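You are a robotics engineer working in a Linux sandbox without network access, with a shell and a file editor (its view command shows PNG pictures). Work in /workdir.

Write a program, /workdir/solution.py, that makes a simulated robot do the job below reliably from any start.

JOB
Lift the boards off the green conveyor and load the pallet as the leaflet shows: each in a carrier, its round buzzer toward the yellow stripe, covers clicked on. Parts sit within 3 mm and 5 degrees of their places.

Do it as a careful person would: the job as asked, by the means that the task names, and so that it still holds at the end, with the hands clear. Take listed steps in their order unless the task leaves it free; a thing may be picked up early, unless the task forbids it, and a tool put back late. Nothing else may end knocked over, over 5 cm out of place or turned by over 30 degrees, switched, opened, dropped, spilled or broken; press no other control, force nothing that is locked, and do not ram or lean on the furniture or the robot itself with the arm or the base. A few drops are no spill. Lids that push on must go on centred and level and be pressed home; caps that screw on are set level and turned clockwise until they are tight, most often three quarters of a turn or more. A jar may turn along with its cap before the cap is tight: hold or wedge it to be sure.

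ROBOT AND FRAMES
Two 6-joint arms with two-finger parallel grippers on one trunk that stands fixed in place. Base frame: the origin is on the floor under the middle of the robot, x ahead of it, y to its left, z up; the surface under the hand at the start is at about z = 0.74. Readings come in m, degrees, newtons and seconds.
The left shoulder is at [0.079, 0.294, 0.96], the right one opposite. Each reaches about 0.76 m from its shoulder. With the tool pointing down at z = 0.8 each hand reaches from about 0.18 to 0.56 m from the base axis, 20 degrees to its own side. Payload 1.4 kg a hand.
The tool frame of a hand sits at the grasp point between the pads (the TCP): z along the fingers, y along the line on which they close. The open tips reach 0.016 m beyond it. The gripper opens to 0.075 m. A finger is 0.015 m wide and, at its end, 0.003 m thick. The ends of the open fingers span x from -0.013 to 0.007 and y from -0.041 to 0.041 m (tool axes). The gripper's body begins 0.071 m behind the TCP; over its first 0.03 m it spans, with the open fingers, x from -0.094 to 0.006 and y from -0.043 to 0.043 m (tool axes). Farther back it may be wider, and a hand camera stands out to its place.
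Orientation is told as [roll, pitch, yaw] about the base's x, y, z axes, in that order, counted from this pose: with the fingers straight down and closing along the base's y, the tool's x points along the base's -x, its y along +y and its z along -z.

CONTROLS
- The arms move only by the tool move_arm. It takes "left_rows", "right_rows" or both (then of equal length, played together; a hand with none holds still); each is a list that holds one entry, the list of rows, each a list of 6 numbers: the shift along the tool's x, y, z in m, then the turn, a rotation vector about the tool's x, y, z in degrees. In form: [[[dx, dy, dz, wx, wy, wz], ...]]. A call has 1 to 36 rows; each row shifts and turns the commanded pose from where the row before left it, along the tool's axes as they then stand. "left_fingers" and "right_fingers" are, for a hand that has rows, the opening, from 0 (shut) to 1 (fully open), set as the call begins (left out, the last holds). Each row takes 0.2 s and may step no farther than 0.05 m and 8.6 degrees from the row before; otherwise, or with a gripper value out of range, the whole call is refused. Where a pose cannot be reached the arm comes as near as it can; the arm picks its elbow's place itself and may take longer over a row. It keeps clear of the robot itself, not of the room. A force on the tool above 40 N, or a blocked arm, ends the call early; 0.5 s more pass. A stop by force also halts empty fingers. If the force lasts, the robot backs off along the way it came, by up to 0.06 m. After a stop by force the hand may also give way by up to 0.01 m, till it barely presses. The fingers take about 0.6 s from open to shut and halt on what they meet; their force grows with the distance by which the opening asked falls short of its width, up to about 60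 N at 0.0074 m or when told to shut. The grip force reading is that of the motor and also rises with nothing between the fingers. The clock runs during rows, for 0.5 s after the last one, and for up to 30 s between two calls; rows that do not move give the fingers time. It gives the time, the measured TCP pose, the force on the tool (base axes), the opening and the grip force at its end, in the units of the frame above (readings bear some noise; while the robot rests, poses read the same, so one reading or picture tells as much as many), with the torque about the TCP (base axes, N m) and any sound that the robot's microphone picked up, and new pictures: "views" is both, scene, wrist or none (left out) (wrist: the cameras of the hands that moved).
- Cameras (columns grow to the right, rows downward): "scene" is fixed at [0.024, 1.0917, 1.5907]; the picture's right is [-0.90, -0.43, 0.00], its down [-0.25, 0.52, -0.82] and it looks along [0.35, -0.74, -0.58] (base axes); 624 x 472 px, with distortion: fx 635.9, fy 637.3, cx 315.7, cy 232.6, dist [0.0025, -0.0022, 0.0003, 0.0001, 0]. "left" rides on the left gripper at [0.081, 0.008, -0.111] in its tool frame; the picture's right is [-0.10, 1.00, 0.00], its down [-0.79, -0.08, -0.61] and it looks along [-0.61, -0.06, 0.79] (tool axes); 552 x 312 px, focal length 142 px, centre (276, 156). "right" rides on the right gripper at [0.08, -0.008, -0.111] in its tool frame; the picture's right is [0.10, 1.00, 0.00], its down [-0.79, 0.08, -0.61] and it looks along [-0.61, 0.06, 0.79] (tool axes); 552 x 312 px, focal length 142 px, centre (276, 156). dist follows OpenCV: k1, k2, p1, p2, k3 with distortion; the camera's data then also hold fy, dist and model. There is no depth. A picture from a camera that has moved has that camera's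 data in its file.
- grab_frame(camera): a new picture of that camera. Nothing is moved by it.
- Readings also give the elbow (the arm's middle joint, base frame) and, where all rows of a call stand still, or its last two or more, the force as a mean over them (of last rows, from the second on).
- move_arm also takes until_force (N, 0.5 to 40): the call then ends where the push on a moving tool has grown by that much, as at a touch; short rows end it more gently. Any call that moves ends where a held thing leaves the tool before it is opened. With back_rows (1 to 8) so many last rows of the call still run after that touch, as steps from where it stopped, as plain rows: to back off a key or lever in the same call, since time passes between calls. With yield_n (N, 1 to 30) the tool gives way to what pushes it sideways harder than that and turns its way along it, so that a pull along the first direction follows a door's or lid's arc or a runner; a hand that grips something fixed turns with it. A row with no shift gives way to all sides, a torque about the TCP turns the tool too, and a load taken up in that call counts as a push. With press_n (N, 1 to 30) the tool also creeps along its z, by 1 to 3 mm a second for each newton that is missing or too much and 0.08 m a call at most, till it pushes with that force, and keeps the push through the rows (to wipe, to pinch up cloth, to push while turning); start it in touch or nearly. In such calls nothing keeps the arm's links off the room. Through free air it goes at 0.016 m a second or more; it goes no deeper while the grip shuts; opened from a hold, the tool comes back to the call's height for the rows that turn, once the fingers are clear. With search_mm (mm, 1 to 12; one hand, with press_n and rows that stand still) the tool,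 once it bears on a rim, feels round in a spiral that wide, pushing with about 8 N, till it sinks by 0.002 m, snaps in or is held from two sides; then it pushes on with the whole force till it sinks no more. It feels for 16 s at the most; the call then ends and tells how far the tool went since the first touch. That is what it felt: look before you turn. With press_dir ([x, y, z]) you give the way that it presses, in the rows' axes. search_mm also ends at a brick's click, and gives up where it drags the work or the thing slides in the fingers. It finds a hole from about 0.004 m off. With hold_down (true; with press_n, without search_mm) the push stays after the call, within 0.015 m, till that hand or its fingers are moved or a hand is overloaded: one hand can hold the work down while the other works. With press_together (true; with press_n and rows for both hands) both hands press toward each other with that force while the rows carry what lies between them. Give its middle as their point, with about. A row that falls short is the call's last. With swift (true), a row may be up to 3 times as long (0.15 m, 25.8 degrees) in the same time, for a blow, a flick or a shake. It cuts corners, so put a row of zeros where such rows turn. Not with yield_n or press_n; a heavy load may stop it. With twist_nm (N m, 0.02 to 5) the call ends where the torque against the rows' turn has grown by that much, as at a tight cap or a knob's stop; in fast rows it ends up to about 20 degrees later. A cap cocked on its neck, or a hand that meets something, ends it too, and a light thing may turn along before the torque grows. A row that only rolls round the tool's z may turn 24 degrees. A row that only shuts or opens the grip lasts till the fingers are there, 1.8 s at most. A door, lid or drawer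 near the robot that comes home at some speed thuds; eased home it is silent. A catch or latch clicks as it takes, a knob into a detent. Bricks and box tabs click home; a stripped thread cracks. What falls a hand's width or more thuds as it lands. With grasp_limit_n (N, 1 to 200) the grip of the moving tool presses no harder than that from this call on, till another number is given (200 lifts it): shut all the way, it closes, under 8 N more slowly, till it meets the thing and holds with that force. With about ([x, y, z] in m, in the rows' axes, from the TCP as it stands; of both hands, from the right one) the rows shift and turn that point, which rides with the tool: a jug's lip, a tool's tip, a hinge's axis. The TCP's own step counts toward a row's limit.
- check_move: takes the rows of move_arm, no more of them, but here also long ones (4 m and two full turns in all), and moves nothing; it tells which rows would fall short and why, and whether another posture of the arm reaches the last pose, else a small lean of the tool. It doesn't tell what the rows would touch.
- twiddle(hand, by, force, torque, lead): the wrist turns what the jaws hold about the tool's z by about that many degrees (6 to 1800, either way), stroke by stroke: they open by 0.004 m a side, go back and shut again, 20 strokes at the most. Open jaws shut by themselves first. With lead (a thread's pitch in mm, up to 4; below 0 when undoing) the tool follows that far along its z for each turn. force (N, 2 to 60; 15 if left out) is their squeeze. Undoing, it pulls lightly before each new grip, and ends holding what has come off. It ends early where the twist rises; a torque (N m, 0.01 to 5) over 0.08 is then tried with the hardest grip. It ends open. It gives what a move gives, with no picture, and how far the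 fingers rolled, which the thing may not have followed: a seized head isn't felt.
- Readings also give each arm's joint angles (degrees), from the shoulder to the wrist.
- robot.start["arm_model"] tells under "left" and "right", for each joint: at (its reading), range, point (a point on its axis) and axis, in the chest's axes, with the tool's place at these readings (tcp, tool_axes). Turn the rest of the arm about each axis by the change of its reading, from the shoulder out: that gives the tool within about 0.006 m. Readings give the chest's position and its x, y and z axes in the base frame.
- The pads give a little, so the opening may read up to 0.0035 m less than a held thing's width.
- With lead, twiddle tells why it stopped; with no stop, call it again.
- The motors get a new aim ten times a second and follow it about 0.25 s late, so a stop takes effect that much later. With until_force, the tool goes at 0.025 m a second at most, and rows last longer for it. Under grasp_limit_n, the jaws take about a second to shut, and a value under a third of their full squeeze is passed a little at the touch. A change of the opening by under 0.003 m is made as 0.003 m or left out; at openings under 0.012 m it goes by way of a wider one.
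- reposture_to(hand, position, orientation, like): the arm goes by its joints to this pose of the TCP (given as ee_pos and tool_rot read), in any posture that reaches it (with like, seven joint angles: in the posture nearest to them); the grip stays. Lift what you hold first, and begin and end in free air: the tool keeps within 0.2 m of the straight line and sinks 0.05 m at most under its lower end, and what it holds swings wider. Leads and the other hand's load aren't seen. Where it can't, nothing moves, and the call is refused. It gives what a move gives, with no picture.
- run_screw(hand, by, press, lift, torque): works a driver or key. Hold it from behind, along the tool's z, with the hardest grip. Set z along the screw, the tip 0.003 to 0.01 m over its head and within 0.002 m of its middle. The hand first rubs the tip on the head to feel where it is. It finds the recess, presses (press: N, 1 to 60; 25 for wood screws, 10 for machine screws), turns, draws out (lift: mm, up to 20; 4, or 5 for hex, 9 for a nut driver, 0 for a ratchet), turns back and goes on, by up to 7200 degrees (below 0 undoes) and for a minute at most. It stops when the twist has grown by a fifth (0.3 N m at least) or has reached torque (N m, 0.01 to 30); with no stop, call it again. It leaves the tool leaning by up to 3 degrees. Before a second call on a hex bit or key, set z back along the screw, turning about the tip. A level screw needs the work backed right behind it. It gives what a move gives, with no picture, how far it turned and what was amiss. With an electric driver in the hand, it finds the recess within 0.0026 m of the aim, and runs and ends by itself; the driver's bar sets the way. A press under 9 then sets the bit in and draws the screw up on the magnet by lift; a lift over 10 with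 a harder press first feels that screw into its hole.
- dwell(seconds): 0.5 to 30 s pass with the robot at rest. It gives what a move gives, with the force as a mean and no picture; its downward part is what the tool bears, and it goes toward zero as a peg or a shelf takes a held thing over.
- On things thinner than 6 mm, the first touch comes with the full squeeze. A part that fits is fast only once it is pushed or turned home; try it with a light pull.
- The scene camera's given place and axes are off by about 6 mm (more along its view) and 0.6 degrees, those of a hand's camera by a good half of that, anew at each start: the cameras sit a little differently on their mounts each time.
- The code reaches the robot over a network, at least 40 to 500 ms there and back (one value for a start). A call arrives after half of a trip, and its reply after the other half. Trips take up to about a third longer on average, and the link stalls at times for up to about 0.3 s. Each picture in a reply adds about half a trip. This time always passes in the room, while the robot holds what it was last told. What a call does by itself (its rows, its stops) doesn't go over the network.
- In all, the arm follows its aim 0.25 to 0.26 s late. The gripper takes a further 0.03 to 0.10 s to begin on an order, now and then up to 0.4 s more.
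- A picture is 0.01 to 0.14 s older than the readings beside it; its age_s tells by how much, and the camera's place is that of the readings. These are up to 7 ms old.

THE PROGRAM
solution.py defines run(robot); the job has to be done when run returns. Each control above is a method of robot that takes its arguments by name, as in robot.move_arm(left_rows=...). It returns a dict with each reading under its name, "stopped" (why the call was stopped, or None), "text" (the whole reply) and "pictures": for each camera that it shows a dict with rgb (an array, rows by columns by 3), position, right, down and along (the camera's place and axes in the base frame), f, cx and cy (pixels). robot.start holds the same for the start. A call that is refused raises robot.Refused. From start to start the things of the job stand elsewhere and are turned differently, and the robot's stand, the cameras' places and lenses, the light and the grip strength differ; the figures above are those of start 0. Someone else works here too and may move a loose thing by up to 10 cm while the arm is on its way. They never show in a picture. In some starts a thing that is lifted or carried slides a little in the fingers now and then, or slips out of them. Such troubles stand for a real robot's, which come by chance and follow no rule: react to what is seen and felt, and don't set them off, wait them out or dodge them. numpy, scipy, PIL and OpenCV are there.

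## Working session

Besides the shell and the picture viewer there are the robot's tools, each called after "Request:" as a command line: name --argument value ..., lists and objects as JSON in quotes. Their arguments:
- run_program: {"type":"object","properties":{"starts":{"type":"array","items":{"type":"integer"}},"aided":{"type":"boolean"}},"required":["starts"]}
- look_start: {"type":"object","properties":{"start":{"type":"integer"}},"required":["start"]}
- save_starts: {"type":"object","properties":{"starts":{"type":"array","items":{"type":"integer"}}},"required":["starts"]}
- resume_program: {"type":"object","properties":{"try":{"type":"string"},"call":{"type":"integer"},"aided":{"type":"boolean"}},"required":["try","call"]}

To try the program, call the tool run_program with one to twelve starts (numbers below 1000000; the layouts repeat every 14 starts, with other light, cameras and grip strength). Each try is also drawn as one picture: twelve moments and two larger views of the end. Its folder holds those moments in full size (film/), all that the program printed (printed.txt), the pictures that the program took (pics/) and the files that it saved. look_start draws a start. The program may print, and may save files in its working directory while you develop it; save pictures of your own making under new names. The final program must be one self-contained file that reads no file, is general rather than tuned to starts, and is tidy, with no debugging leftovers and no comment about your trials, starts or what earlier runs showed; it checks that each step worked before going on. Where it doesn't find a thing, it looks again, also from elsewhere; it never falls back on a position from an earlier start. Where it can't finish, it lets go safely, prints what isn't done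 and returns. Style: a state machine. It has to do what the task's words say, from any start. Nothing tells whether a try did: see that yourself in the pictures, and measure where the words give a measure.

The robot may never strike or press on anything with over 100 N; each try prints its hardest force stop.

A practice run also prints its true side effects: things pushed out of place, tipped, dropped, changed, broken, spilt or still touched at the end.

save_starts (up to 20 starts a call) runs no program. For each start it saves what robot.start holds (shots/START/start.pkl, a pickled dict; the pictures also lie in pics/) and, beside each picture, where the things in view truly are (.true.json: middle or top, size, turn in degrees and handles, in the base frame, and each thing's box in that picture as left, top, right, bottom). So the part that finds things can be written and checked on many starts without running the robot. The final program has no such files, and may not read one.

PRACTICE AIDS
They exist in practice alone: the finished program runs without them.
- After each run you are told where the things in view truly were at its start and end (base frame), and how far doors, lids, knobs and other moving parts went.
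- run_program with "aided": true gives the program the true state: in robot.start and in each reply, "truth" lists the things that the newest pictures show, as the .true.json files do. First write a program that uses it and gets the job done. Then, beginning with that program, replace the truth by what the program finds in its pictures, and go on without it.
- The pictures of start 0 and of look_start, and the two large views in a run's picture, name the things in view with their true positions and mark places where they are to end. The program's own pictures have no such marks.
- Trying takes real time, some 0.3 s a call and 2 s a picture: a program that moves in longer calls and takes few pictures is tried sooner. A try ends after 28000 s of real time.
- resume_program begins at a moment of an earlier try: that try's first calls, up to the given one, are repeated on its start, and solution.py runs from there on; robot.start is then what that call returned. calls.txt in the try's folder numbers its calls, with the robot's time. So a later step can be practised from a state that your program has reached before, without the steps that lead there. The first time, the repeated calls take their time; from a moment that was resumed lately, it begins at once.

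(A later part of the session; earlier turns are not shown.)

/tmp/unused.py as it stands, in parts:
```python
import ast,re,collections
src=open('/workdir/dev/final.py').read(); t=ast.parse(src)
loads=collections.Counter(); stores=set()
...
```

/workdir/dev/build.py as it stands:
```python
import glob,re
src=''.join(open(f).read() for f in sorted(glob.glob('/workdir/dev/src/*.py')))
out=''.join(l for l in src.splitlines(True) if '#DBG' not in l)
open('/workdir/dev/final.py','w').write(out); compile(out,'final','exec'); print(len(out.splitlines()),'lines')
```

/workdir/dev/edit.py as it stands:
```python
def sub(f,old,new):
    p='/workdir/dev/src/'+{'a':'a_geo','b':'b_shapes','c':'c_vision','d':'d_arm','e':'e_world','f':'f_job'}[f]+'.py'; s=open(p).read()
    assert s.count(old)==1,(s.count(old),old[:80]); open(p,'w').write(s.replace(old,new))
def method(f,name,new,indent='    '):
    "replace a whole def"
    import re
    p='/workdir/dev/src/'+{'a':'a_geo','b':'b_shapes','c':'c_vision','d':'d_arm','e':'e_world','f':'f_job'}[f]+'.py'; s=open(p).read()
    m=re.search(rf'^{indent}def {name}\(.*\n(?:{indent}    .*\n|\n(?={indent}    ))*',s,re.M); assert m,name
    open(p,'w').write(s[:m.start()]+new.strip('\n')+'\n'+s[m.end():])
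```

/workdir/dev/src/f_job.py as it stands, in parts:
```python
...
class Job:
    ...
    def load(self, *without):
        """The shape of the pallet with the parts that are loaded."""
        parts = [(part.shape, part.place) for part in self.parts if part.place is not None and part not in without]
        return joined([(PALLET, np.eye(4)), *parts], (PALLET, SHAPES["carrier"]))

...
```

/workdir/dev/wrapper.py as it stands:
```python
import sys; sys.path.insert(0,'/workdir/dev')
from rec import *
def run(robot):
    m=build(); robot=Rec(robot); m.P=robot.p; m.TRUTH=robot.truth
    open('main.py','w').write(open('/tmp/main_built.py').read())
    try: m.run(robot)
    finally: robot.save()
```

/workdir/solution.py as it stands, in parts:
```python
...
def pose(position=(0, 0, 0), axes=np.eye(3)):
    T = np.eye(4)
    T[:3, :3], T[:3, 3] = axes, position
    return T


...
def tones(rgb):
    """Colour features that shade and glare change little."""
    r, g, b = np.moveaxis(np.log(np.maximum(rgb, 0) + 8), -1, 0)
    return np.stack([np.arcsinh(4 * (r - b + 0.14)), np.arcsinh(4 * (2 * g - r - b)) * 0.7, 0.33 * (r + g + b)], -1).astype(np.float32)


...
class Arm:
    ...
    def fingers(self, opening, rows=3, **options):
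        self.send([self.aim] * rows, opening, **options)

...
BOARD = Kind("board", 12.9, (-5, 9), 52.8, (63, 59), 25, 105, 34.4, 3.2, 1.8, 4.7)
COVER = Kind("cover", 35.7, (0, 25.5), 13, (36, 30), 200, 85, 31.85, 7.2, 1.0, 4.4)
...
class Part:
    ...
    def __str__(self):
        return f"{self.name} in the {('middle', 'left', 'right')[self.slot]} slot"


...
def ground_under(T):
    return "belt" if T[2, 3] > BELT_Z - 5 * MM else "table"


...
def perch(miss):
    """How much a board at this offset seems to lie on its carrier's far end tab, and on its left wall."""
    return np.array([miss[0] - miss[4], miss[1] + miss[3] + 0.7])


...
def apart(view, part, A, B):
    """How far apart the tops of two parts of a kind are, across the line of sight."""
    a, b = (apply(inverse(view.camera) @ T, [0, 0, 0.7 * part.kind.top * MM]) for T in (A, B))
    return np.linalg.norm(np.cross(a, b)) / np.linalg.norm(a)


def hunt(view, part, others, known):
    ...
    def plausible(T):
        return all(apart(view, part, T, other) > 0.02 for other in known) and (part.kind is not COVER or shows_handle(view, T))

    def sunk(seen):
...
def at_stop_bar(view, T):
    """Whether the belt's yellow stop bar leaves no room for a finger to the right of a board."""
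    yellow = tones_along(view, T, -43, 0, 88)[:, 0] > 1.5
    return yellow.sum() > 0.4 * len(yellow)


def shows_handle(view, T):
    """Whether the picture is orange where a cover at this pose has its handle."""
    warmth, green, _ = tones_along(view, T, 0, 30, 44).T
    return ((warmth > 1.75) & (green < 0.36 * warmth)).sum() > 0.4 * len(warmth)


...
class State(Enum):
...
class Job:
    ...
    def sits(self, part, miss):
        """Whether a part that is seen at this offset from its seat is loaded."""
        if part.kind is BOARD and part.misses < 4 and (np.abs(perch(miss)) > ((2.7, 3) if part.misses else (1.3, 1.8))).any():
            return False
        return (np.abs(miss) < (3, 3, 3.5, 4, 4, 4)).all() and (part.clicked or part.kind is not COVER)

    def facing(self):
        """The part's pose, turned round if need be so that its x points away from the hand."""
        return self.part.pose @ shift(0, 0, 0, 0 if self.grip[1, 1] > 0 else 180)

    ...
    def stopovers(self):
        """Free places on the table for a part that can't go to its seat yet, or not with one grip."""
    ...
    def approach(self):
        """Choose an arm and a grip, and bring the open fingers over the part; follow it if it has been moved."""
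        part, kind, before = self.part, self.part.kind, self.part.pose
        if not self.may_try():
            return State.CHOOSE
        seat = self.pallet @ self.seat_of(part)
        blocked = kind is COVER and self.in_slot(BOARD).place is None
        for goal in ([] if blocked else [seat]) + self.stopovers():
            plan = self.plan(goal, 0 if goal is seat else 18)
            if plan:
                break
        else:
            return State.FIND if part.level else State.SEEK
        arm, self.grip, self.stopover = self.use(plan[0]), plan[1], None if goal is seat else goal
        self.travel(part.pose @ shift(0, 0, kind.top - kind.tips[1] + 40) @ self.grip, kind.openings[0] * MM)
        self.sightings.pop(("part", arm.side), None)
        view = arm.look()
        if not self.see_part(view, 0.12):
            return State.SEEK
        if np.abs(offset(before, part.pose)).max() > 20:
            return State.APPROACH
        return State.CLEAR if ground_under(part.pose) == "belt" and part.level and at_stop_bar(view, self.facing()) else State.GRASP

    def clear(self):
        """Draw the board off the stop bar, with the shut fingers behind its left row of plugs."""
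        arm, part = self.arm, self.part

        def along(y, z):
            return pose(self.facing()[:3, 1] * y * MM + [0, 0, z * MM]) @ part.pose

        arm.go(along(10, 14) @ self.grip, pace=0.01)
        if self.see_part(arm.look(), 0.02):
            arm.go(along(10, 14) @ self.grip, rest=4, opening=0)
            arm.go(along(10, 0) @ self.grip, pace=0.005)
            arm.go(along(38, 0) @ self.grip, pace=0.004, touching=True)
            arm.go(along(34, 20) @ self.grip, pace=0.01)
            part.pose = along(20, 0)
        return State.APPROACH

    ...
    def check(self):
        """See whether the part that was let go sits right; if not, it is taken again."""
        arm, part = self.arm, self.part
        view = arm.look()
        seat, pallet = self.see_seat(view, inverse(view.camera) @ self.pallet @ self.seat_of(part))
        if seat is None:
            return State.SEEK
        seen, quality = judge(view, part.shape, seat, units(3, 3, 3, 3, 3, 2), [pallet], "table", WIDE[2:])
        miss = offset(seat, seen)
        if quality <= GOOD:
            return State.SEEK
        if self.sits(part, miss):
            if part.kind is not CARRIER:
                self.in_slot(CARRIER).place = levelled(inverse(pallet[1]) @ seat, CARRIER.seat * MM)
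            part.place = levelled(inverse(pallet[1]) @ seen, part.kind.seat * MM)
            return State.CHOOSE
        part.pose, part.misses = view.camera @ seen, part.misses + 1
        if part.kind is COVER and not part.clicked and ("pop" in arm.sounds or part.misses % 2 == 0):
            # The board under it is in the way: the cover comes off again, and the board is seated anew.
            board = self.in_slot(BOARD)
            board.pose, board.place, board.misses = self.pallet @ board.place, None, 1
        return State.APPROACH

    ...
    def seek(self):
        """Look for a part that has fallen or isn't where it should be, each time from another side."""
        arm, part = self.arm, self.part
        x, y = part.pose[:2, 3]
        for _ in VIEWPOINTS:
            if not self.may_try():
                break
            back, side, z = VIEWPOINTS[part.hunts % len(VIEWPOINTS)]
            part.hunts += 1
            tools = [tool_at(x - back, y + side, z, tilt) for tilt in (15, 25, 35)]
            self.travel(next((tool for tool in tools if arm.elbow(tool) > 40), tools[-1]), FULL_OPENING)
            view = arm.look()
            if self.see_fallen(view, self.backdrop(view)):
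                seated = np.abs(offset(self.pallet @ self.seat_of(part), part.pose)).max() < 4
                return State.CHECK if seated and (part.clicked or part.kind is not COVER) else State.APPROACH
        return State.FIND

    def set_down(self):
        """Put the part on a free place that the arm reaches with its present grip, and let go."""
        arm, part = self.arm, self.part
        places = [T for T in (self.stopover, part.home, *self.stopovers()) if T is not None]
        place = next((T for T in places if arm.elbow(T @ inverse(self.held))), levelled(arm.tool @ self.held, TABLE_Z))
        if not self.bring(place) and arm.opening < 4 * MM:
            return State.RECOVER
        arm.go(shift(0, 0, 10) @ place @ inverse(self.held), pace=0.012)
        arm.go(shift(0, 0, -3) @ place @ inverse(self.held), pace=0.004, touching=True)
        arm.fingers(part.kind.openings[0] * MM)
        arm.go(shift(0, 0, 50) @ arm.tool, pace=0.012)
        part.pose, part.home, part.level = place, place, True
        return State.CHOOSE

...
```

Request:
run_program --starts '[28,29]' --aided true

```text
start 28: the program ran to its end; ended at 490 s after 263 calls; force stops 0; side effects: none; picture: runs/028_start28/film.png
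truly, at the start (base frame, m): board pallet middle [0.449, -0.02, 0.751], turned -91.0 degrees; aluminium board carrier middle [0.562, -0.252, 0.753], turned -84.0 degrees; aluminium board carrier middle [0.431, -0.288, 0.753], turned -82.0 degrees; aluminium board carrier middle [0.392, -0.46, 0.753], turned -100.0 degrees; green controller board middle [0.512, 0.374, 0.805], turned -87.0 degrees; blue controller board middle [0.519, 0.475, 0.805], turned -100.0 degrees; green controller board middle [0.513, 0.293, 0.805], turned -88.0 degrees; transit cover middle [0.594, 0.119, 0.758], turned -98.0 degrees; transit cover middle [0.599, 0.001, 0.758], turned -98.0 degrees; transit cover middle [0.595, -0.144, 0.758], turned -90.0 degrees
truly, at the end (base frame, m): board pallet middle [0.449, -0.02, 0.751], turned -91.0 degrees; aluminium board carrier middle [0.455, 0.083, 0.766], turned -92.0 degrees; aluminium board carrier middle [0.454, -0.021, 0.766], turned -91.0 degrees; aluminium board carrier middle [0.45, -0.124, 0.766], turned -92.0 degrees; green controller board middle [0.449, -0.123, 0.781], turned -92.0 degrees; blue controller board middle [0.453, -0.022, 0.781], turned -91.0 degrees; green controller board middle [0.454, 0.082, 0.781], turned -92.0 degrees; transit cover middle [0.455, 0.083, 0.79], turned -92.0 degrees; transit cover middle [0.454, -0.021, 0.79], turned -91.0 degrees; transit cover middle [0.45, -0.124, 0.79], turned -91.0 degrees

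start 29: the program ran to its end; ended at 512 s after 295 calls; force stops 0; side effects: none; picture: runs/028_start29/film.png
truly, at the start (base frame, m): board pallet middle [0.407, -0.01, 0.751], turned -105.0 degrees; aluminium board carrier middle [0.51, -0.251, 0.753], turned -93.0 degrees; aluminium board carrier middle [0.566, -0.355, 0.753], turned -82.0 degrees; aluminium board carrier middle [0.413, -0.387, 0.753], turned -63.0 degrees; green controller board middle [0.508, 0.367, 0.805], turned -83.0 degrees; blue controller board middle [0.519, 0.47, 0.805], turned -90.0 degrees; green controller board middle [0.513, 0.26, 0.805], turned -93.0 degrees; transit cover middle [0.6, 0.128, 0.758], turned -83.0 degrees; transit cover middle [0.604, 0.02, 0.758], turned -94.0 degrees; transit cover middle [0.602, -0.13, 0.758], turned -111.0 degrees
truly, at the end (base frame, m): board pallet middle [0.407, -0.01, 0.751], turned -105.0 degrees; aluminium board carrier middle [0.439, 0.09, 0.766], turned -105.0 degrees; aluminium board carrier middle [0.384, -0.112, 0.766], turned -105.0 degrees; aluminium board carrier middle [0.411, -0.011, 0.766], turned -105.0 degrees; green controller board middle [0.385, -0.113, 0.781], turned -105.0 degrees; blue controller board middle [0.41, -0.012, 0.781], turned -105.0 degrees; green controller board middle [0.438, 0.089, 0.781], turned -105.0 degrees; transit cover middle [0.439, 0.09, 0.79], turned -105.0 degrees; transit cover middle [0.411, -0.011, 0.79], turned -105.0 degrees; transit cover middle [0.384, -0.112, 0.79], turned -105.0 degrees
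```

View /workdir/runs/028_start29/film.png

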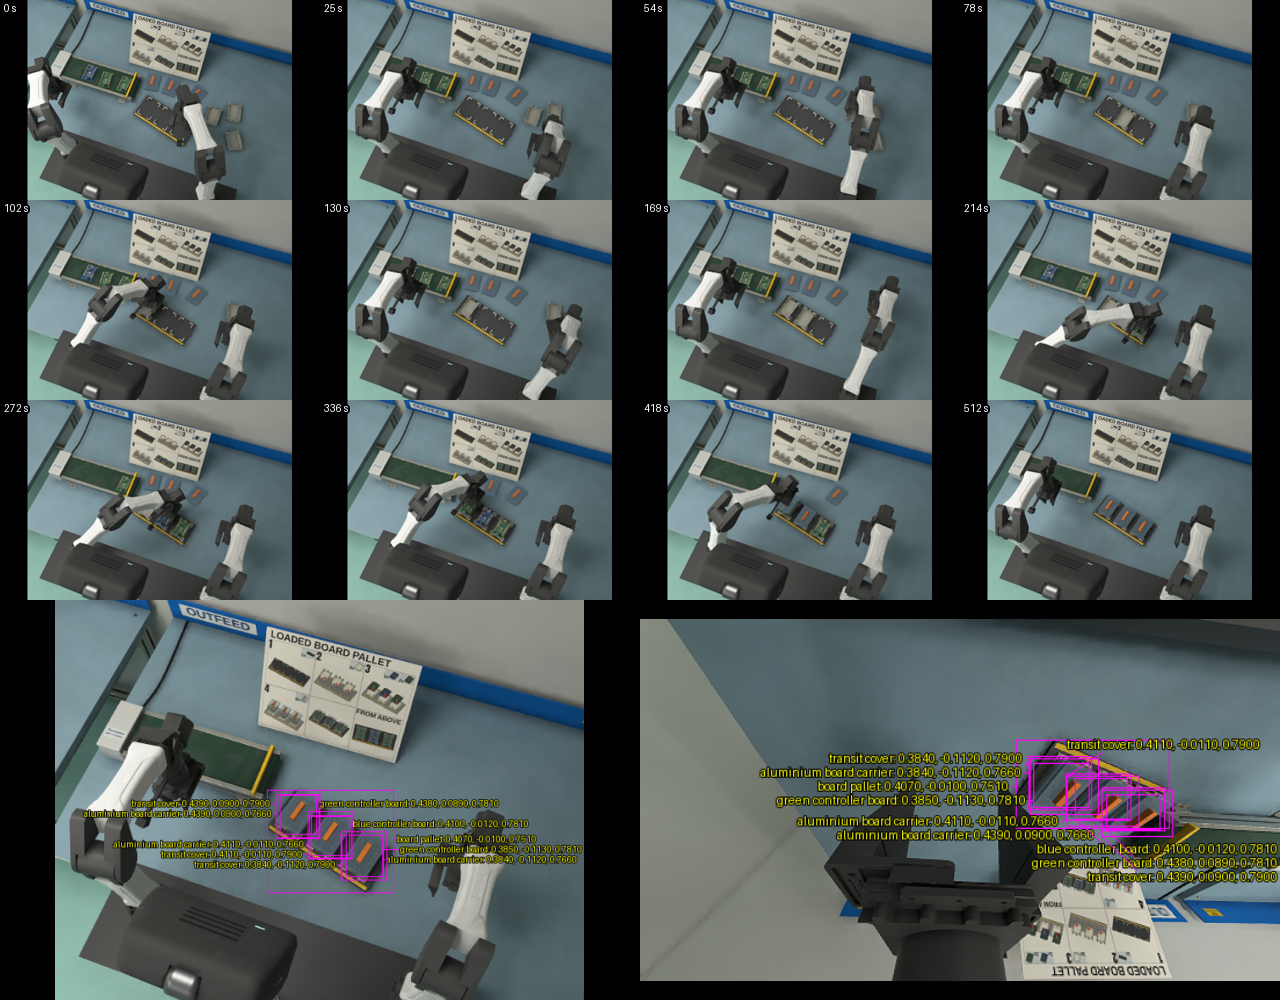

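```bash
cd /workdir; cat runs/028_start2[89]/printed.txt; ls runs/028_start29 runs/028_start29/film; ls runs/028_start29/pics | tail -5
```

```text
runs/028_start29:
calls.txt
film
film.png
pics
printed.txt
solution.py

runs/028_start29/film:
00_0s.png
01_25s.png
02_54s.png
03_78s.png
04_102s.png
05_130s.png
06_169s.png
07_214s.png
08_272s.png
09_336s.png
10_418s.png
11_512s.png
330_right.png
335_right.json
335_right.png
337_right.json
337_right.png
```

```bash
cd /workdir; ls shots | tr '\n' ' '; ls shots/0 shots/0/pics; python3 - <<'E'
import json,glob
f=sorted(glob.glob('/workdir/shots/0/pics/*scene*.true.json'))[0]
print(str(json.load(open(f)))[:1500])
E
```

```text
0 1 10 11 12 13 14 15 16 17 18 19 2 20 21 22 23 24 25 26 27 28 29 3 30 31 32 33 4 5 6 7 8 9 shots/0:
pics
start.pkl

shots/0/pics:
000_left.json
000_left.png
000_left.true.json
000_right.json
000_right.png
000_right.true.json
000_scene.json
000_scene.png
000_scene.true.json
{'time_s': 0.0, 'things': [{'name': 'board pallet', 'centre': [0.449, -0.02, 0.751], 'size': [0.32, 0.136, 0.022], 'yaw': -91.0, 'tilt': 0, 'foot_top_z': [0.74, 0.762], 'box': [295, 191, 405, 278]}, {'name': 'aluminium board carrier', 'centre': [0.562, -0.252, 0.753], 'size': [0.068, 0.1, 0.026], 'yaw': -84.0, 'tilt': 0, 'foot_top_z': [0.74, 0.766], 'box': [325, 168, 343, 179]}, {'name': 'aluminium board carrier', 'centre': [0.431, -0.288, 0.753], 'size': [0.068, 0.1, 0.026], 'yaw': -82.0, 'tilt': 0, 'foot_top_z': [0.74, 0.766], 'box': [382, 162, 420, 187]}, {'name': 'aluminium board carrier', 'centre': [0.392, -0.46, 0.753], 'size': [0.068, 0.1, 0.026], 'yaw': -100.0, 'tilt': 0, 'foot_top_z': [0.74, 0.766], 'box': [411, 136, 455, 162]}, {'name': 'green controller board', 'centre': [0.512, 0.374, 0.805], 'size': [0.062, 0.094, 0.013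], 'yaw': -87.0, 'tilt': 0, 'foot_top_z': [0.798, 0.811], 'box': [211, 292, 272, 328]}, {'name': 'blue controller board', 'centre': [0.519, 0.475, 0.805], 'size': [0.062, 0.094, 0.013], 'yaw': -100.0, 'tilt': 0, 'foot_top_z': [0.798, 0.811], 'box': [177, 324, 241, 369]}, {'name': 'green controller board', 'centre': [0.513, 0.293, 0.805], 'size': [0.062, 0.094, 0.013], 'yaw': -88.0, 'tilt': 0, 'foot_top_z': [0.798, 0.811], 'box': [234, 267, 291, 300]}, {'name': 'transit cover', 'centre': [0.594, 0.119, 0.758], 'size': [0.073, 0.106, 0.036], 'yaw': -98.0, 'tilt': 0, 'foot_top_z': [0.74, 0.776], 'box': [241, 226, 299, 257]}, {'name': 'transit cover', 
```

```bash
cd /workdir; for d in runs/028_start28 runs/028_start29 runs/027_start*; do ls $d/film/11_*; done; python3 - <<'E'
import glob,cv2,numpy as np
ims=[]
for s in range(14,28):
    fs=sorted(glob.glob(f'/workdir/runs/0[12]*_start{s}/film/00_*.png'))+sorted(glob.glob(f'/workdir/runs/0[012]*_start{s-14}/film/00_*.png'))
    im=cv2.imread(fs[0]); 
    g=im.min(2)>150
    # leaflet = biggest bright blob in the upper half
    g[im.shape[0]//2:]=0
    g=cv2.morphologyEx(g.astype(np.uint8),cv2.MORPH_CLOSE,np.ones((5,5)))
    h,w=im.shape[:2]
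    c=im[int(.05*h):int(.47*h),int(.33*w):int(.75*w)]
    c=cv2.resize(c,(400,300),interpolation=cv2.INTER_CUBIC); cv2.putText(c,str(s%14),(5,20),0,.7,(0,0,255),2); ims.append(c)
ims+= [np.zeros_like(ims[0])]*2
cv2.imwrite('/tmp/leaf.png',np.vstack([np.hstack(ims[i:i+4]) for i in range(0,16,4)])); print(h,w)
E
```

```text
runs/028_start28/film/11_490s.png
runs/028_start29/film/11_512s.png
runs/027_start14/film/11_502s.png
runs/027_start15/film/11_645s.png
runs/027_start17/film/11_552s.png
runs/027_start18/film/11_550s.png
runs/027_start19/film/11_544s.png
runs/027_start20/film/11_514s.png
runs/027_start22/film/11_720s.png
runs/027_start26/film/11_441s.png
400 640
```

View /tmp/leaf.png

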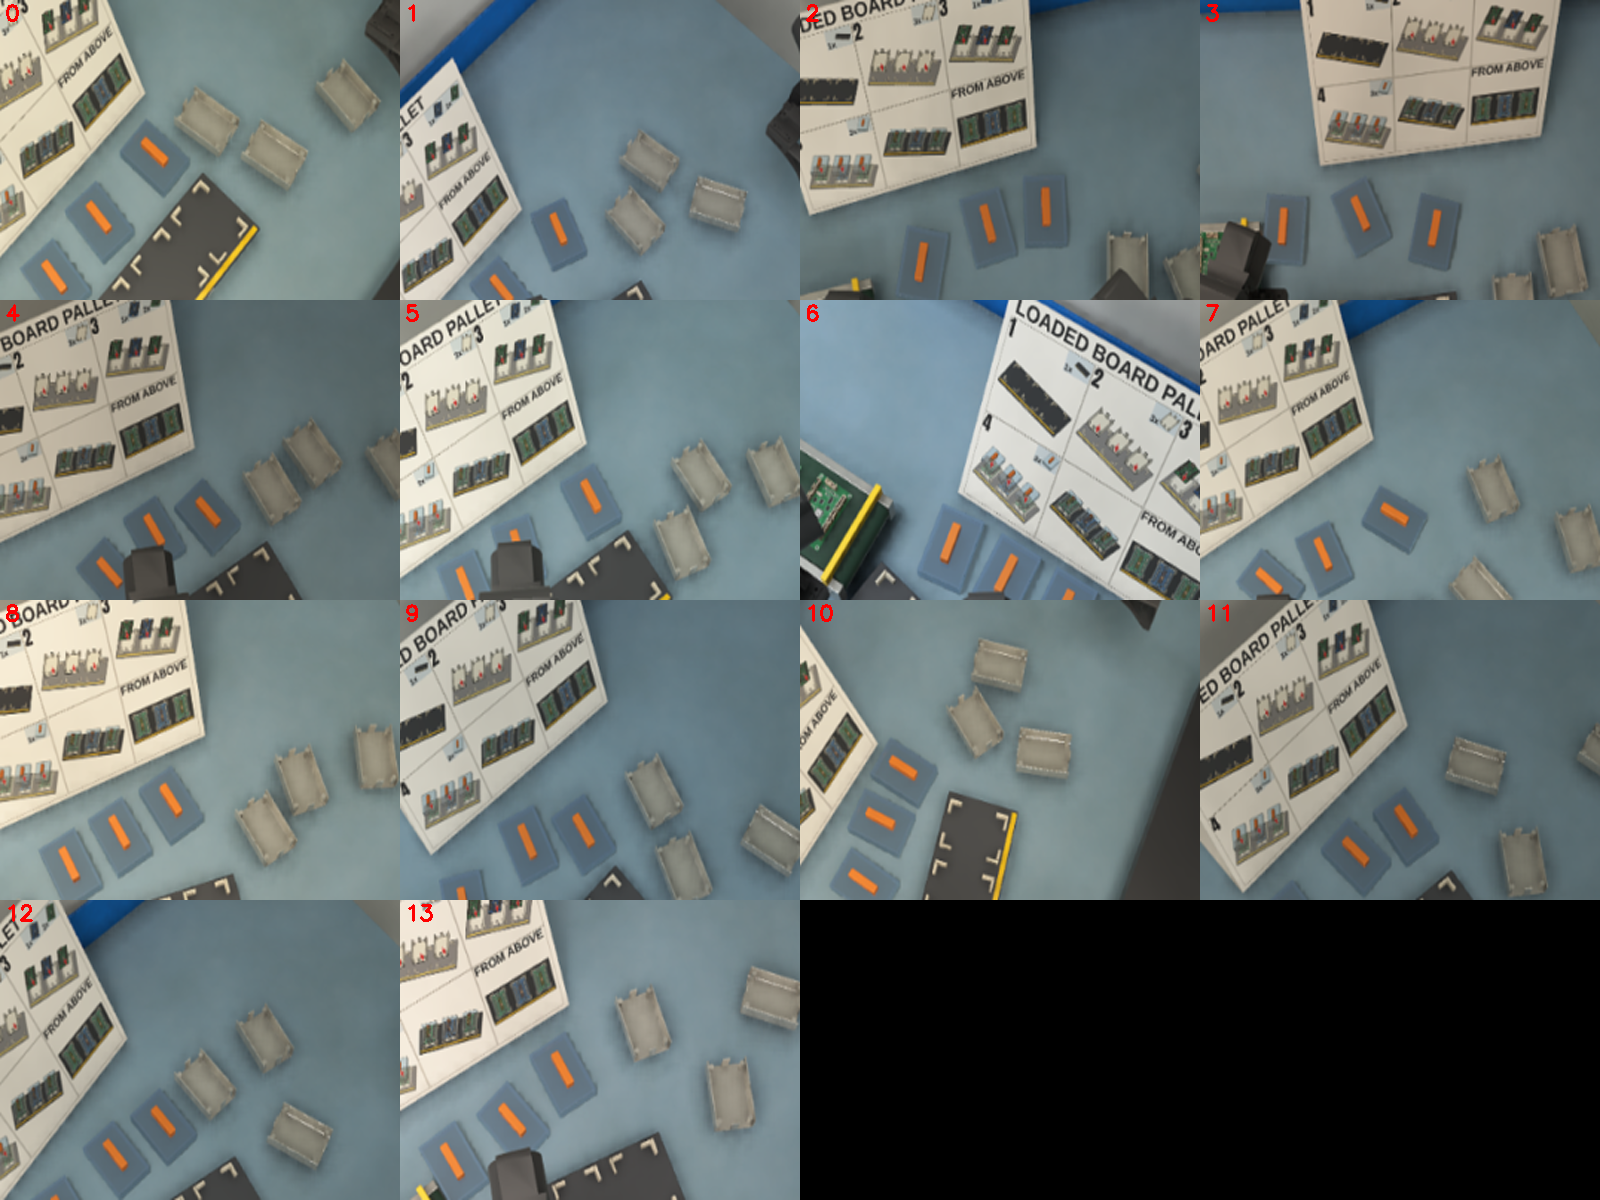

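```bash
cd /workdir; cat > /tmp/ed.py <<'E'
import sys; sys.path.insert(0,'/workdir/dev')
from edit import *
sub('c',"""    return np.stack([np.arcsinh(4 * (r - b + 0.14)), np.arcsinh(4 * (2 * g - r - b)) * 0.7, 0.33 * (r + g + b)], -1).astype(np.float32)
""","""    warmth, green = np.arcsinh(4 * (r - b + 0.14)), np.arcsinh(4 * (2 * g - r - b)) * 0.7
    return np.stack([warmth, green, 0.33 * (r + g + b)], -1).astype(np.float32)
""")
sub('e',"""        return all(apart(view, part, T, other) > 0.02 for other in known) and (part.kind is not COVER or shows_handle(view, T))
""","""        alone = all(apart(view, part, T, other) > 0.02 for other in known)
        return alone and (part.kind is not COVER or shows_handle(view, T))
""")
sub('f',"""        if part.kind is BOARD and part.misses < 4 and (np.abs(perch(miss)) > ((2.7, 3) if part.misses else (1.3, 1.8))).any():
""","""        perched = (np.abs(perch(miss)) > ((2.7, 3) if part.misses else (1.3, 1.8))).any()
        if part.kind is BOARD and part.misses < 4 and perched:
""")
sub('f',"""        return State.CLEAR if ground_under(part.pose) == "belt" and part.level and at_stop_bar(view, self.facing()) else State.GRASP
""","""        on_belt = part.level and ground_under(part.pose) == "belt"
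        return State.CLEAR if on_belt and at_stop_bar(view, self.facing()) else State.GRASP
""")
sub('f',"""        part.pose, part.misses = view.camera @ seen, part.misses + 1
""","""        print(f"The {part} doesn't sit right; taking it again.")
        part.pose, part.misses = view.camera @ seen, part.misses + 1
""")
sub('f',"""        arm, part = self.arm, self.part
        part.pose, part.level = arm.tool @ self.held, False
        arm.fingers(0, 6)
""","""        arm, part = self.arm, self.part
        print(f"The {part} has slipped.")
        part.pose, part.level = arm.tool @ self.held, False
        arm.fingers(0, 6)
""")
sub('f',"""        x, y = part.pose[:2, 3]
""","""        print(f"Looking for the {part}.")
        x, y = part.pose[:2, 3]
""")
sub('f',"""        places = [T for T in (self.stopover, part.home, *self.stopovers()) if T is not None]
""","""        print(f"Setting the {part} down, to take it anew.")
        places = [T for T in (self.stopover, part.home, *self.stopovers()) if T is not None]
""")
sub('e',"""f"{self.name} in the {('middle'""","""f"{self.name} for the {('middle'""")
E
python3 /tmp/ed.py; python3 dev/build.py; python3 /tmp/unused.py; cat dev/flow.sh; cat dev/stats.py; cp dev/wrapper.py solution.py
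```

```text
1434 lines
never read: ['_', '__init__', '__str__', 'approach', 'calibrate', 'check', 'choose', 'click', 'drag', 'find', 'finish', 'grasp', 'hand_on', 'inspect', 'recover', 'release', 'seek', 'set_down']
undefined: []
125 0
#!/bin/bash
# flow.sh prefix : the unusual transitions of each try
for d in /workdir/runs/$1*; do echo -n "$(basename $d): "; python3 - $d <<'PY'
import sys,re
normal=dict(CALIBRATE='CHOOSE',CHOOSE='FIND INSPECT',FIND='APPROACH',APPROACH='GRASP',GRASP='CARRY',CARRY='SEAT',SEAT='RELEASE CLICK',CLICK='RELEASE',RELEASE='CHECK',CHECK='CHOOSE',INSPECT='FINISH')
last=None; out=[]; t0=0
for l in open(sys.argv[1]+'/dev.txt'):
    w=l.split(); n=int(w[0][1:-1])
    if w[1].isupper() and w[1] not in('CHECKED','REPLAY'):
        who=''.join({'carrier':'c','green':'g','blue':'b','cover':'v','left':'L','middle':'M','right':'R'}.get(x,'') for x in w[2:])
        if last=='SEAT' and n-t0>16: out.append(f'(long seat {who} {t0}-{n})')
        if last and w[1] not in normal.get(last,'').split(): out.append(f'{n}:{last.lower()}>{w[1]} {who}')
        last=w[1]; t0=n
    elif w[1]=='reply':
        s=' '.join(k for k in ('pop','thud','left the tool','limit','crack') if k in l)+(' blocked' if 'blocked' in l and 'snap' not in l else '')
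        if s: out.append(f'{n}:<{s}>')
    elif w[1]=='injected': out.append(f'{n}:<INJECTED>')
print(', '.join(out))
PY
done
import sys,re,glob,collections,numpy as np
S=collections.defaultdict(list)
for f in sorted(sum([glob.glob(f'/workdir/runs/{p}*/dev.txt') for p in sys.argv[1:]],[])):
    st=kind=''
    for l in open(f):
        w=l.split()
        if len(w)>2 and w[1].isupper() and w[1]!='CHECKED': st=w[1]; kind='board' if 'board' in l else w[2]
        elif w[1] in('held','pallet','carrier','fingers') and w[2][0].isdigit(): S[w[1],st if w[1]=='pallet' else '',kind].append(float(w[2]))
        elif w[1]=='pressed' and 'snap' in l: S['snap','',''].append(float(w[2]))
        elif w[1]=='judge' and float(w[2])>.35 and float(w[3])>.5: S['judge share',st,kind].append(float(w[2])); S['judge like',st,kind].append(float(w[3]))
for k in sorted(S): print(*k,len(S[k]),np.percentile(S[k],[0,3,15,50,100]).round(2))
```

Request:
run_program --starts '[30,31,32,33,34,35,36,37,38,39,40,41]' --aided true

```text
start 30: the program ran to its end; ended at 715 s after 338 calls; force stops 0; side effects: none; picture: runs/029_start30/film.png
truly, at the start (base frame, m): board pallet middle [0.417, 0.015, 0.751], turned -102.0 degrees; aluminium board carrier middle [0.531, -0.24, 0.753], turned -105.0 degrees; aluminium board carrier middle [0.485, -0.348, 0.753], turned -81.0 degrees; aluminium board carrier middle [0.628, -0.458, 0.753], turned -59.0 degrees; green controller board middle [0.521, 0.363, 0.805], turned -79.0 degrees; blue controller board middle [0.521, 0.496, 0.805], turned -96.0 degrees; green controller board middle [0.52, 0.275, 0.805], turned -93.0 degrees; transit cover middle [0.61, 0.107, 0.758], turned -112.0 degrees; transit cover middle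 [0.643, -0.017, 0.758], turned -86.0 degrees; transit cover middle [0.646, -0.122, 0.758], turned -101.0 degrees
truly, at the end (base frame, m): board pallet middle [0.417, 0.015, 0.751], turned -102.0 degrees; aluminium board carrier middle [0.444, 0.116, 0.766], turned -103.0 degrees; aluminium board carrier middle [0.42, 0.014, 0.766], turned -102.0 degrees; aluminium board carrier middle [0.398, -0.087, 0.766], turned 78.0 degrees; green controller board middle [0.397, -0.088, 0.781], turned -102.0 degrees; blue controller board middle [0.42, 0.015, 0.781], turned -102.0 degrees; green controller board middle [0.445, 0.115, 0.781], turned -103.0 degrees; transit cover middle [0.444, 0.116, 0.79], turned -103.0 degrees; transit cover middle [0.42, 0.014, 0.79], turned -102.0 degrees; transit cover middle [0.398, -0.087, 0.79], turned -102.0 degrees
The carrier for the right slot has slipped.
Looking for the carrier for the right slot.
Setting the carrier for the right slot down, to take it anew.
Setting the cover for the middle slot down, to take it anew.
Setting the cover for the right slot down, to take it anew.

start 31: the program ran to its end; ended at 473 s after 296 calls; force stops 0; side effects: none; picture: runs/029_start31/film.png
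truly, at the start (base frame, m): board pallet middle [0.408, 0.0, 0.751], turned -85.0 degrees; aluminium board carrier middle [0.461, -0.255, 0.753], turned -88.0 degrees; aluminium board carrier middle [0.529, -0.347, 0.753], turned -82.0 degrees; aluminium board carrier middle [0.387, -0.392, 0.753], turned -57.0 degrees; green controller board middle [0.523, 0.368, 0.805], turned -85.0 degrees; blue controller board middle [0.522, 0.512, 0.805], turned -97.0 degrees; green controller board middle [0.534, 0.274, 0.805], turned -93.0 degrees; transit cover middle [0.596, 0.157, 0.758], turned -96.0 degrees; transit cover middle [0.612, 0.016, 0.758], turned -66.0 degrees; transit cover middle [0.584, -0.118, 0.758], turned -105.0 degrees
truly, at the end (base frame, m): board pallet middle [0.408, 0.0, 0.751], turned -85.0 degrees; aluminium board carrier middle [0.403, 0.105, 0.766], turned -85.0 degrees; aluminium board carrier middle [0.412, 0.001, 0.766], turned -85.0 degrees; aluminium board carrier middle [0.422, -0.103, 0.766], turned -85.0 degrees; green controller board middle [0.423, -0.104, 0.781], turned -85.0 degrees; blue controller board middle [0.413, 0.001, 0.781], turned -85.0 degrees; green controller board middle [0.403, 0.104, 0.781], turned -85.0 degrees; transit cover middle [0.403, 0.105, 0.79], turned -86.0 degrees; transit cover middle [0.412, 0.001, 0.79], turned -85.0 degrees; transit cover middle [0.422, -0.103, 0.79], turned -85.0 degrees

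start 32: the program ran to its end; ended at 632 s after 344 calls; force stops 0; side effects: none; picture: runs/029_start32/film.png
truly, at the start (base frame, m): board pallet middle [0.413, -0.017, 0.751], turned -93.0 degrees; aluminium board carrier middle [0.535, -0.24, 0.753], turned -94.0 degrees; aluminium board carrier middle [0.541, -0.344, 0.753], turned -91.0 degrees; aluminium board carrier middle [0.433, -0.464, 0.753], turned -94.0 degrees; green controller board middle [0.521, 0.369, 0.805], turned -80.0 degrees; blue controller board middle [0.517, 0.493, 0.805], turned -105.0 degrees; green controller board middle [0.511, 0.28, 0.805], turned -91.0 degrees; transit cover middle [0.59, 0.092, 0.758], turned -80.0 degrees; transit cover middle [0.6, -0.013, 0.758], turned -92.0 degrees; transit cover middle [0.568, -0.113, 0.758], turned -83.0 degrees
truly, at the end (base frame, m): board pallet middle [0.413, -0.017, 0.751], turned -93.0 degrees; aluminium board carrier middle [0.418, -0.017, 0.766], turned -93.0 degrees; aluminium board carrier middle [0.423, 0.086, 0.766], turned -93.0 degrees; aluminium board carrier middle [0.411, -0.121, 0.766], turned -93.0 degrees; green controller board middle [0.411, -0.12, 0.781], turned -93.0 degrees; blue controller board middle [0.417, -0.018, 0.781], turned -93.0 degrees; green controller board middle [0.424, 0.085, 0.781], turned -93.0 degrees; transit cover middle [0.423, 0.086, 0.79], turned -94.0 degrees; transit cover middle [0.418, -0.017, 0.79], turned -93.0 degrees; transit cover middle [0.411, -0.121, 0.79], turned -93.0 degrees
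Setting the carrier for the left slot down, to take it anew.

start 33: the program ran to its end; ended at 406 s after 254 calls; force stops 0; side effects: none; picture: runs/029_start33/film.png
truly, at the start (base frame, m): board pallet middle [0.461, -0.018, 0.751], turned -89.0 degrees; aluminium board carrier middle [0.459, -0.244, 0.753], turned -102.0 degrees; aluminium board carrier middle [0.532, -0.345, 0.753], turned -92.0 degrees; aluminium board carrier middle [0.46, -0.465, 0.753], turned -104.0 degrees; green controller board middle [0.521, 0.364, 0.805], turned -84.0 degrees; blue controller board middle [0.516, 0.486, 0.805], turned -99.0 degrees; green controller board middle [0.512, 0.26, 0.805], turned -90.0 degrees; transit cover middle [0.61, 0.121, 0.758], turned -98.0 degrees; transit cover middle [0.61, 0.012, 0.758], turned -105.0 degrees; transit cover middle [0.609, -0.146, 0.758], turned -95.0 degrees
truly, at the end (base frame, m): board pallet middle [0.461, -0.018, 0.751], turned -89.0 degrees; aluminium board carrier middle [0.466, -0.018, 0.766], turned -89.0 degrees; aluminium board carrier middle [0.464, 0.086, 0.766], turned -89.0 degrees; aluminium board carrier middle [0.468, -0.122, 0.766], turned -89.0 degrees; green controller board middle [0.468, -0.123, 0.781], turned -89.0 degrees; blue controller board middle [0.467, -0.019, 0.781], turned -89.0 degrees; green controller board middle [0.463, 0.085, 0.781], turned -89.0 degrees; transit cover middle [0.464, 0.086, 0.79], turned -90.0 degrees; transit cover middle [0.466, -0.018, 0.79], turned -89.0 degrees; transit cover middle [0.468, -0.122, 0.79], turned -89.0 degrees

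start 34: the program ran to its end; ended at 479 s after 282 calls; force stops 0; side effects: none; picture: runs/029_start34/film.png
truly, at the start (base frame, m): board pallet middle [0.434, 0.032, 0.751], turned -100.0 degrees; aluminium board carrier middle [0.591, -0.227, 0.753], turned -60.0 degrees; aluminium board carrier middle [0.429, -0.233, 0.753], turned -89.0 degrees; aluminium board carrier middle [0.428, -0.343, 0.753], turned -126.0 degrees; green controller board middle [0.51, 0.369, 0.805], turned -81.0 degrees; blue controller board middle [0.512, 0.489, 0.805], turned -96.0 degrees; green controller board middle [0.522, 0.284, 0.805], turned -91.0 degrees; transit cover middle [0.601, 0.092, 0.758], turned -81.0 degrees; transit cover middle [0.608, -0.006, 0.758], turned -89.0 degrees; transit cover middle [0.611, -0.106, 0.758], turned -89.0 degrees
truly, at the end (base frame, m): board pallet middle [0.434, 0.032, 0.751], turned -100.0 degrees; aluminium board carrier middle [0.421, -0.072, 0.766], turned -100.0 degrees; aluminium board carrier middle [0.456, 0.132, 0.766], turned -100.0 degrees; aluminium board carrier middle [0.439, 0.032, 0.766], turned -100.0 degrees; green controller board middle [0.42, -0.073, 0.781], turned -100.0 degrees; blue controller board middle [0.438, 0.031, 0.781], turned -100.0 degrees; green controller board middle [0.457, 0.132, 0.781], turned -100.0 degrees; transit cover middle [0.456, 0.132, 0.79], turned -100.0 degrees; transit cover middle [0.439, 0.032, 0.79], turned -100.0 degrees; transit cover middle [0.421, -0.072, 0.79], turned -100.0 degrees
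The green board for the left slot doesn't sit right; taking it again.

start 35: the program ran to its end; ended at 429 s after 279 calls; force stops 0; side effects: none; picture: runs/029_start35/film.png
truly, at the start (base frame, m): board pallet middle [0.423, 0.015, 0.751], turned -103.0 degrees; aluminium board carrier middle [0.421, -0.238, 0.753], turned -75.0 degrees; aluminium board carrier middle [0.567, -0.356, 0.753], turned -97.0 degrees; aluminium board carrier middle [0.411, -0.457, 0.753], turned -105.0 degrees; green controller board middle [0.52, 0.37, 0.805], turned -84.0 degrees; blue controller board middle [0.516, 0.473, 0.805], turned -102.0 degrees; green controller board middle [0.529, 0.277, 0.805], turned -93.0 degrees; transit cover middle [0.619, 0.103, 0.758], turned -66.0 degrees; transit cover middle [0.613, -0.006, 0.758], turned -92.0 degrees; transit cover middle [0.61, -0.159, 0.758], turned -57.0 degrees
truly, at the end (base frame, m): board pallet middle [0.423, 0.015, 0.751], turned -103.0 degrees; aluminium board carrier middle [0.451, 0.116, 0.766], turned -103.0 degrees; aluminium board carrier middle [0.428, 0.015, 0.766], turned -103.0 degrees; aluminium board carrier middle [0.405, -0.088, 0.766], turned -103.0 degrees; green controller board middle [0.404, -0.088, 0.781], turned -102.0 degrees; blue controller board middle [0.428, 0.014, 0.781], turned -103.0 degrees; green controller board middle [0.45, 0.115, 0.781], turned -103.0 degrees; transit cover middle [0.451, 0.116, 0.79], turned -103.0 degrees; transit cover middle [0.428, 0.015, 0.79], turned -103.0 degrees; transit cover middle [0.405, -0.088, 0.79], turned -103.0 degrees

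start 36: the program ran to its end; ended at 502 s after 321 calls; force stops 0; side effects: none; picture: runs/029_start36/film.png
truly, at the start (base frame, m): board pallet middle [0.43, 0.021, 0.751], turned -105.0 degrees; aluminium board carrier middle [0.485, -0.241, 0.753], turned -90.0 degrees; aluminium board carrier middle [0.52, -0.344, 0.753], turned -104.0 degrees; aluminium board carrier middle [0.482, -0.489, 0.753], turned -119.0 degrees; green controller board middle [0.521, 0.366, 0.805], turned -80.0 degrees; blue controller board middle [0.514, 0.476, 0.805], turned -89.0 degrees; green controller board middle [0.52, 0.275, 0.805], turned -93.0 degrees; transit cover middle [0.61, 0.095, 0.758], turned -90.0 degrees; transit cover middle [0.61, -0.007, 0.758], turned -89.0 degrees; transit cover middle [0.608, -0.114, 0.758], turned -87.0 degrees
truly, at the end (base frame, m): board pallet middle [0.43, 0.021, 0.751], turned -105.0 degrees; aluminium board carrier middle [0.461, 0.119, 0.766], turned -105.0 degrees; aluminium board carrier middle [0.435, 0.02, 0.766], turned -105.0 degrees; aluminium board carrier middle [0.407, -0.08, 0.766], turned -105.0 degrees; green controller board middle [0.407, -0.081, 0.781], turned -105.0 degrees; blue controller board middle [0.435, 0.02, 0.781], turned -105.0 degrees; green controller board middle [0.461, 0.12, 0.781], turned -105.0 degrees; transit cover middle [0.461, 0.119, 0.79], turned -105.0 degrees; transit cover middle [0.435, 0.02, 0.79], turned -105.0 degrees; transit cover middle [0.407, -0.08, 0.79], turned -105.0 degrees
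The green board for the right slot doesn't sit right; taking it again.
The green board for the right slot doesn't sit right; taking it again.

start 37: the program ran to its end; ended at 415 s after 262 calls; force stops 0; side effects: none; picture: runs/029_start37/film.png
truly, at the start (base frame, m): board pallet middle [0.429, 0.019, 0.751], turned -78.0 degrees; aluminium board carrier middle [0.591, -0.249, 0.753], turned -94.0 degrees; aluminium board carrier middle [0.457, -0.223, 0.753], turned -100.0 degrees; aluminium board carrier middle [0.408, -0.391, 0.753], turned -64.0 degrees; green controller board middle [0.528, 0.363, 0.805], turned -86.0 degrees; blue controller board middle [0.515, 0.449, 0.805], turned -88.0 degrees; green controller board middle [0.508, 0.277, 0.805], turned -95.0 degrees; transit cover middle [0.61, 0.142, 0.758], turned -108.0 degrees; transit cover middle [0.638, -0.005, 0.758], turned -96.0 degrees; transit cover middle [0.6, -0.1, 0.758], turned -89.0 degrees
truly, at the end (base frame, m): board pallet middle [0.429, 0.019, 0.751], turned -78.0 degrees; aluminium board carrier middle [0.455, -0.081, 0.766], turned -78.0 degrees; aluminium board carrier middle [0.432, 0.019, 0.766], turned -78.0 degrees; aluminium board carrier middle [0.412, 0.12, 0.766], turned -78.0 degrees; green controller board middle [0.454, -0.082, 0.781], turned -79.0 degrees; blue controller board middle [0.433, 0.018, 0.781], turned -78.0 degrees; green controller board middle [0.412, 0.12, 0.781], turned -78.0 degrees; transit cover middle [0.412, 0.12, 0.79], turned -79.0 degrees; transit cover middle [0.432, 0.019, 0.79], turned -78.0 degrees; transit cover middle [0.455, -0.081, 0.79], turned -78.0 degrees
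The green board for the left slot doesn't sit right; taking it again.

start 38: the program ran to its end; ended at 525 s after 296 calls; force stops 0; side effects: none; picture: runs/029_start38/film.png
truly, at the start (base frame, m): board pallet middle [0.422, 0.036, 0.751], turned -80.0 degrees; aluminium board carrier middle [0.524, -0.238, 0.753], turned -122.0 degrees; aluminium board carrier middle [0.381, -0.244, 0.753], turned -72.0 degrees; aluminium board carrier middle [0.525, -0.352, 0.753], turned -78.0 degrees; green controller board middle [0.52, 0.37, 0.805], turned -84.0 degrees; blue controller board middle [0.525, 0.484, 0.805], turned -93.0 degrees; green controller board middle [0.52, 0.275, 0.805], turned -93.0 degrees; transit cover middle [0.589, 0.097, 0.758], turned -96.0 degrees; transit cover middle [0.608, -0.006, 0.758], turned -89.0 degrees; transit cover middle [0.609, -0.1, 0.758], turned -95.0 degrees
truly, at the end (base frame, m): board pallet middle [0.422, 0.036, 0.751], turned -80.0 degrees; aluminium board carrier middle [0.408, 0.138, 0.766], turned -80.0 degrees; aluminium board carrier middle [0.427, 0.036, 0.766], turned -80.0 degrees; aluminium board carrier middle [0.445, -0.065, 0.766], turned -80.0 degrees; green controller board middle [0.446, -0.066, 0.781], turned -80.0 degrees; blue controller board middle [0.427, 0.037, 0.781], turned -80.0 degrees; green controller board middle [0.408, 0.139, 0.781], turned -79.0 degrees; transit cover middle [0.408, 0.138, 0.79], turned -80.0 degrees; transit cover middle [0.427, 0.036, 0.79], turned -80.0 degrees; transit cover middle [0.445, -0.065, 0.79], turned -80.0 degrees
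The green board for the left slot doesn't sit right; taking it again.

start 39: the program ran to its end; ended at 578 s after 328 calls; force stops 0; side effects: none; picture: runs/029_start39/film.png
truly, at the start (base frame, m): board pallet middle [0.429, 0.033, 0.751], turned -95.0 degrees; aluminium board carrier middle [0.408, -0.236, 0.753], turned -126.0 degrees; aluminium board carrier middle [0.581, -0.288, 0.753], turned -59.0 degrees; aluminium board carrier middle [0.426, -0.491, 0.753], turned -77.0 degrees; green controller board middle [0.529, 0.367, 0.805], turned -89.0 degrees; blue controller board middle [0.52, 0.496, 0.805], turned -103.0 degrees; green controller board middle [0.52, 0.275, 0.805], turned -93.0 degrees; transit cover middle [0.604, 0.131, 0.758], turned -90.0 degrees; transit cover middle [0.613, -0.018, 0.758], turned -84.0 degrees; transit cover middle [0.591, -0.119, 0.758], turned -96.0 degrees
truly, at the end (base frame, m): board pallet middle [0.429, 0.033, 0.751], turned -95.0 degrees; aluminium board carrier middle [0.443, 0.137, 0.766], turned -95.0 degrees; aluminium board carrier middle [0.433, 0.034, 0.766], turned -95.0 degrees; aluminium board carrier middle [0.424, -0.071, 0.766], turned -95.0 degrees; green controller board middle [0.424, -0.071, 0.781], turned -95.0 degrees; blue controller board middle [0.432, 0.033, 0.781], turned -95.0 degrees; green controller board middle [0.444, 0.137, 0.781], turned -95.0 degrees; transit cover middle [0.443, 0.137, 0.79], turned -95.0 degrees; transit cover middle [0.433, 0.034, 0.79], turned -95.0 degrees; transit cover middle [0.424, -0.071, 0.79], turned -95.0 degrees
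The green board for the left slot doesn't sit right; taking it again.

start 40: the program ran to its end; ended at 484 s after 285 calls; force stops 0; side effects: none; picture: runs/029_start40/film.png
truly, at the start (base frame, m): board pallet middle [0.431, -0.02, 0.751], turned -99.0 degrees; aluminium board carrier middle [0.603, -0.227, 0.753], turned -89.0 degrees; aluminium board carrier middle [0.421, -0.3, 0.753], turned -69.0 degrees; aluminium board carrier middle [0.593, -0.372, 0.753], turned -100.0 degrees; green controller board middle [0.53, 0.369, 0.805], turned -82.0 degrees; blue controller board middle [0.52, 0.465, 0.805], turned -97.0 degrees; green controller board middle [0.508, 0.28, 0.805], turned -91.0 degrees; transit cover middle [0.598, 0.113, 0.758], turned -96.0 degrees; transit cover middle [0.61, -0.017, 0.758], turned -89.0 degrees; transit cover middle [0.597, -0.12, 0.758], turned -89.0 degrees
truly, at the end (base frame, m): board pallet middle [0.431, -0.02, 0.751], turned -99.0 degrees; aluminium board carrier middle [0.452, 0.082, 0.766], turned -99.0 degrees; aluminium board carrier middle [0.435, -0.019, 0.766], turned -99.0 degrees; aluminium board carrier middle [0.419, -0.122, 0.766], turned -99.0 degrees; green controller board middle [0.418, -0.123, 0.781], turned -99.0 degrees; blue controller board middle [0.436, -0.018, 0.781], turned -99.0 degrees; green controller board middle [0.453, 0.081, 0.781], turned -99.0 degrees; transit cover middle [0.452, 0.082, 0.79], turned -99.0 degrees; transit cover middle [0.435, -0.019, 0.79], turned -99.0 degrees; transit cover middle [0.419, -0.122, 0.79], turned -99.0 degrees
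The green board for the right slot doesn't sit right; taking it again.
The green board for the left slot doesn't sit right; taking it again.

start 41: the program ran to its end; ended at 486 s after 300 calls; force stops 0; side effects: none; picture: runs/029_start41/film.png
truly, at the start (base frame, m): board pallet middle [0.411, 0.021, 0.751], turned -106.0 degrees; aluminium board carrier middle [0.58, -0.237, 0.753], turned -109.0 degrees; aluminium board carrier middle [0.4, -0.284, 0.753], turned -122.0 degrees; aluminium board carrier middle [0.467, -0.445, 0.753], turned -55.0 degrees; green controller board middle [0.512, 0.369, 0.805], turned -81.0 degrees; blue controller board middle [0.529, 0.496, 0.805], turned -97.0 degrees; green controller board middle [0.52, 0.275, 0.805], turned -93.0 degrees; transit cover middle [0.608, 0.154, 0.758], turned -93.0 degrees; transit cover middle [0.595, 0.038, 0.758], turned -83.0 degrees; transit cover middle [0.603, -0.076, 0.758], turned -97.0 degrees
truly, at the end (base frame, m): board pallet middle [0.411, 0.021, 0.751], turned -106.0 degrees; aluminium board carrier middle [0.415, 0.02, 0.766], turned -106.0 degrees; aluminium board carrier middle [0.443, 0.12, 0.766], turned -106.0 degrees; aluminium board carrier middle [0.387, -0.08, 0.766], turned -106.0 degrees; green controller board middle [0.386, -0.081, 0.781], turned -106.0 degrees; blue controller board middle [0.414, 0.019, 0.781], turned -106.0 degrees; green controller board middle [0.443, 0.12, 0.781], turned -106.0 degrees; transit cover middle [0.443, 0.12, 0.79], turned -106.0 degrees; transit cover middle [0.415, 0.02, 0.79], turned -106.0 degrees; transit cover middle [0.387, -0.08, 0.79], turned -106.0 degrees
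The green board for the left slot doesn't sit right; taking it again.
```

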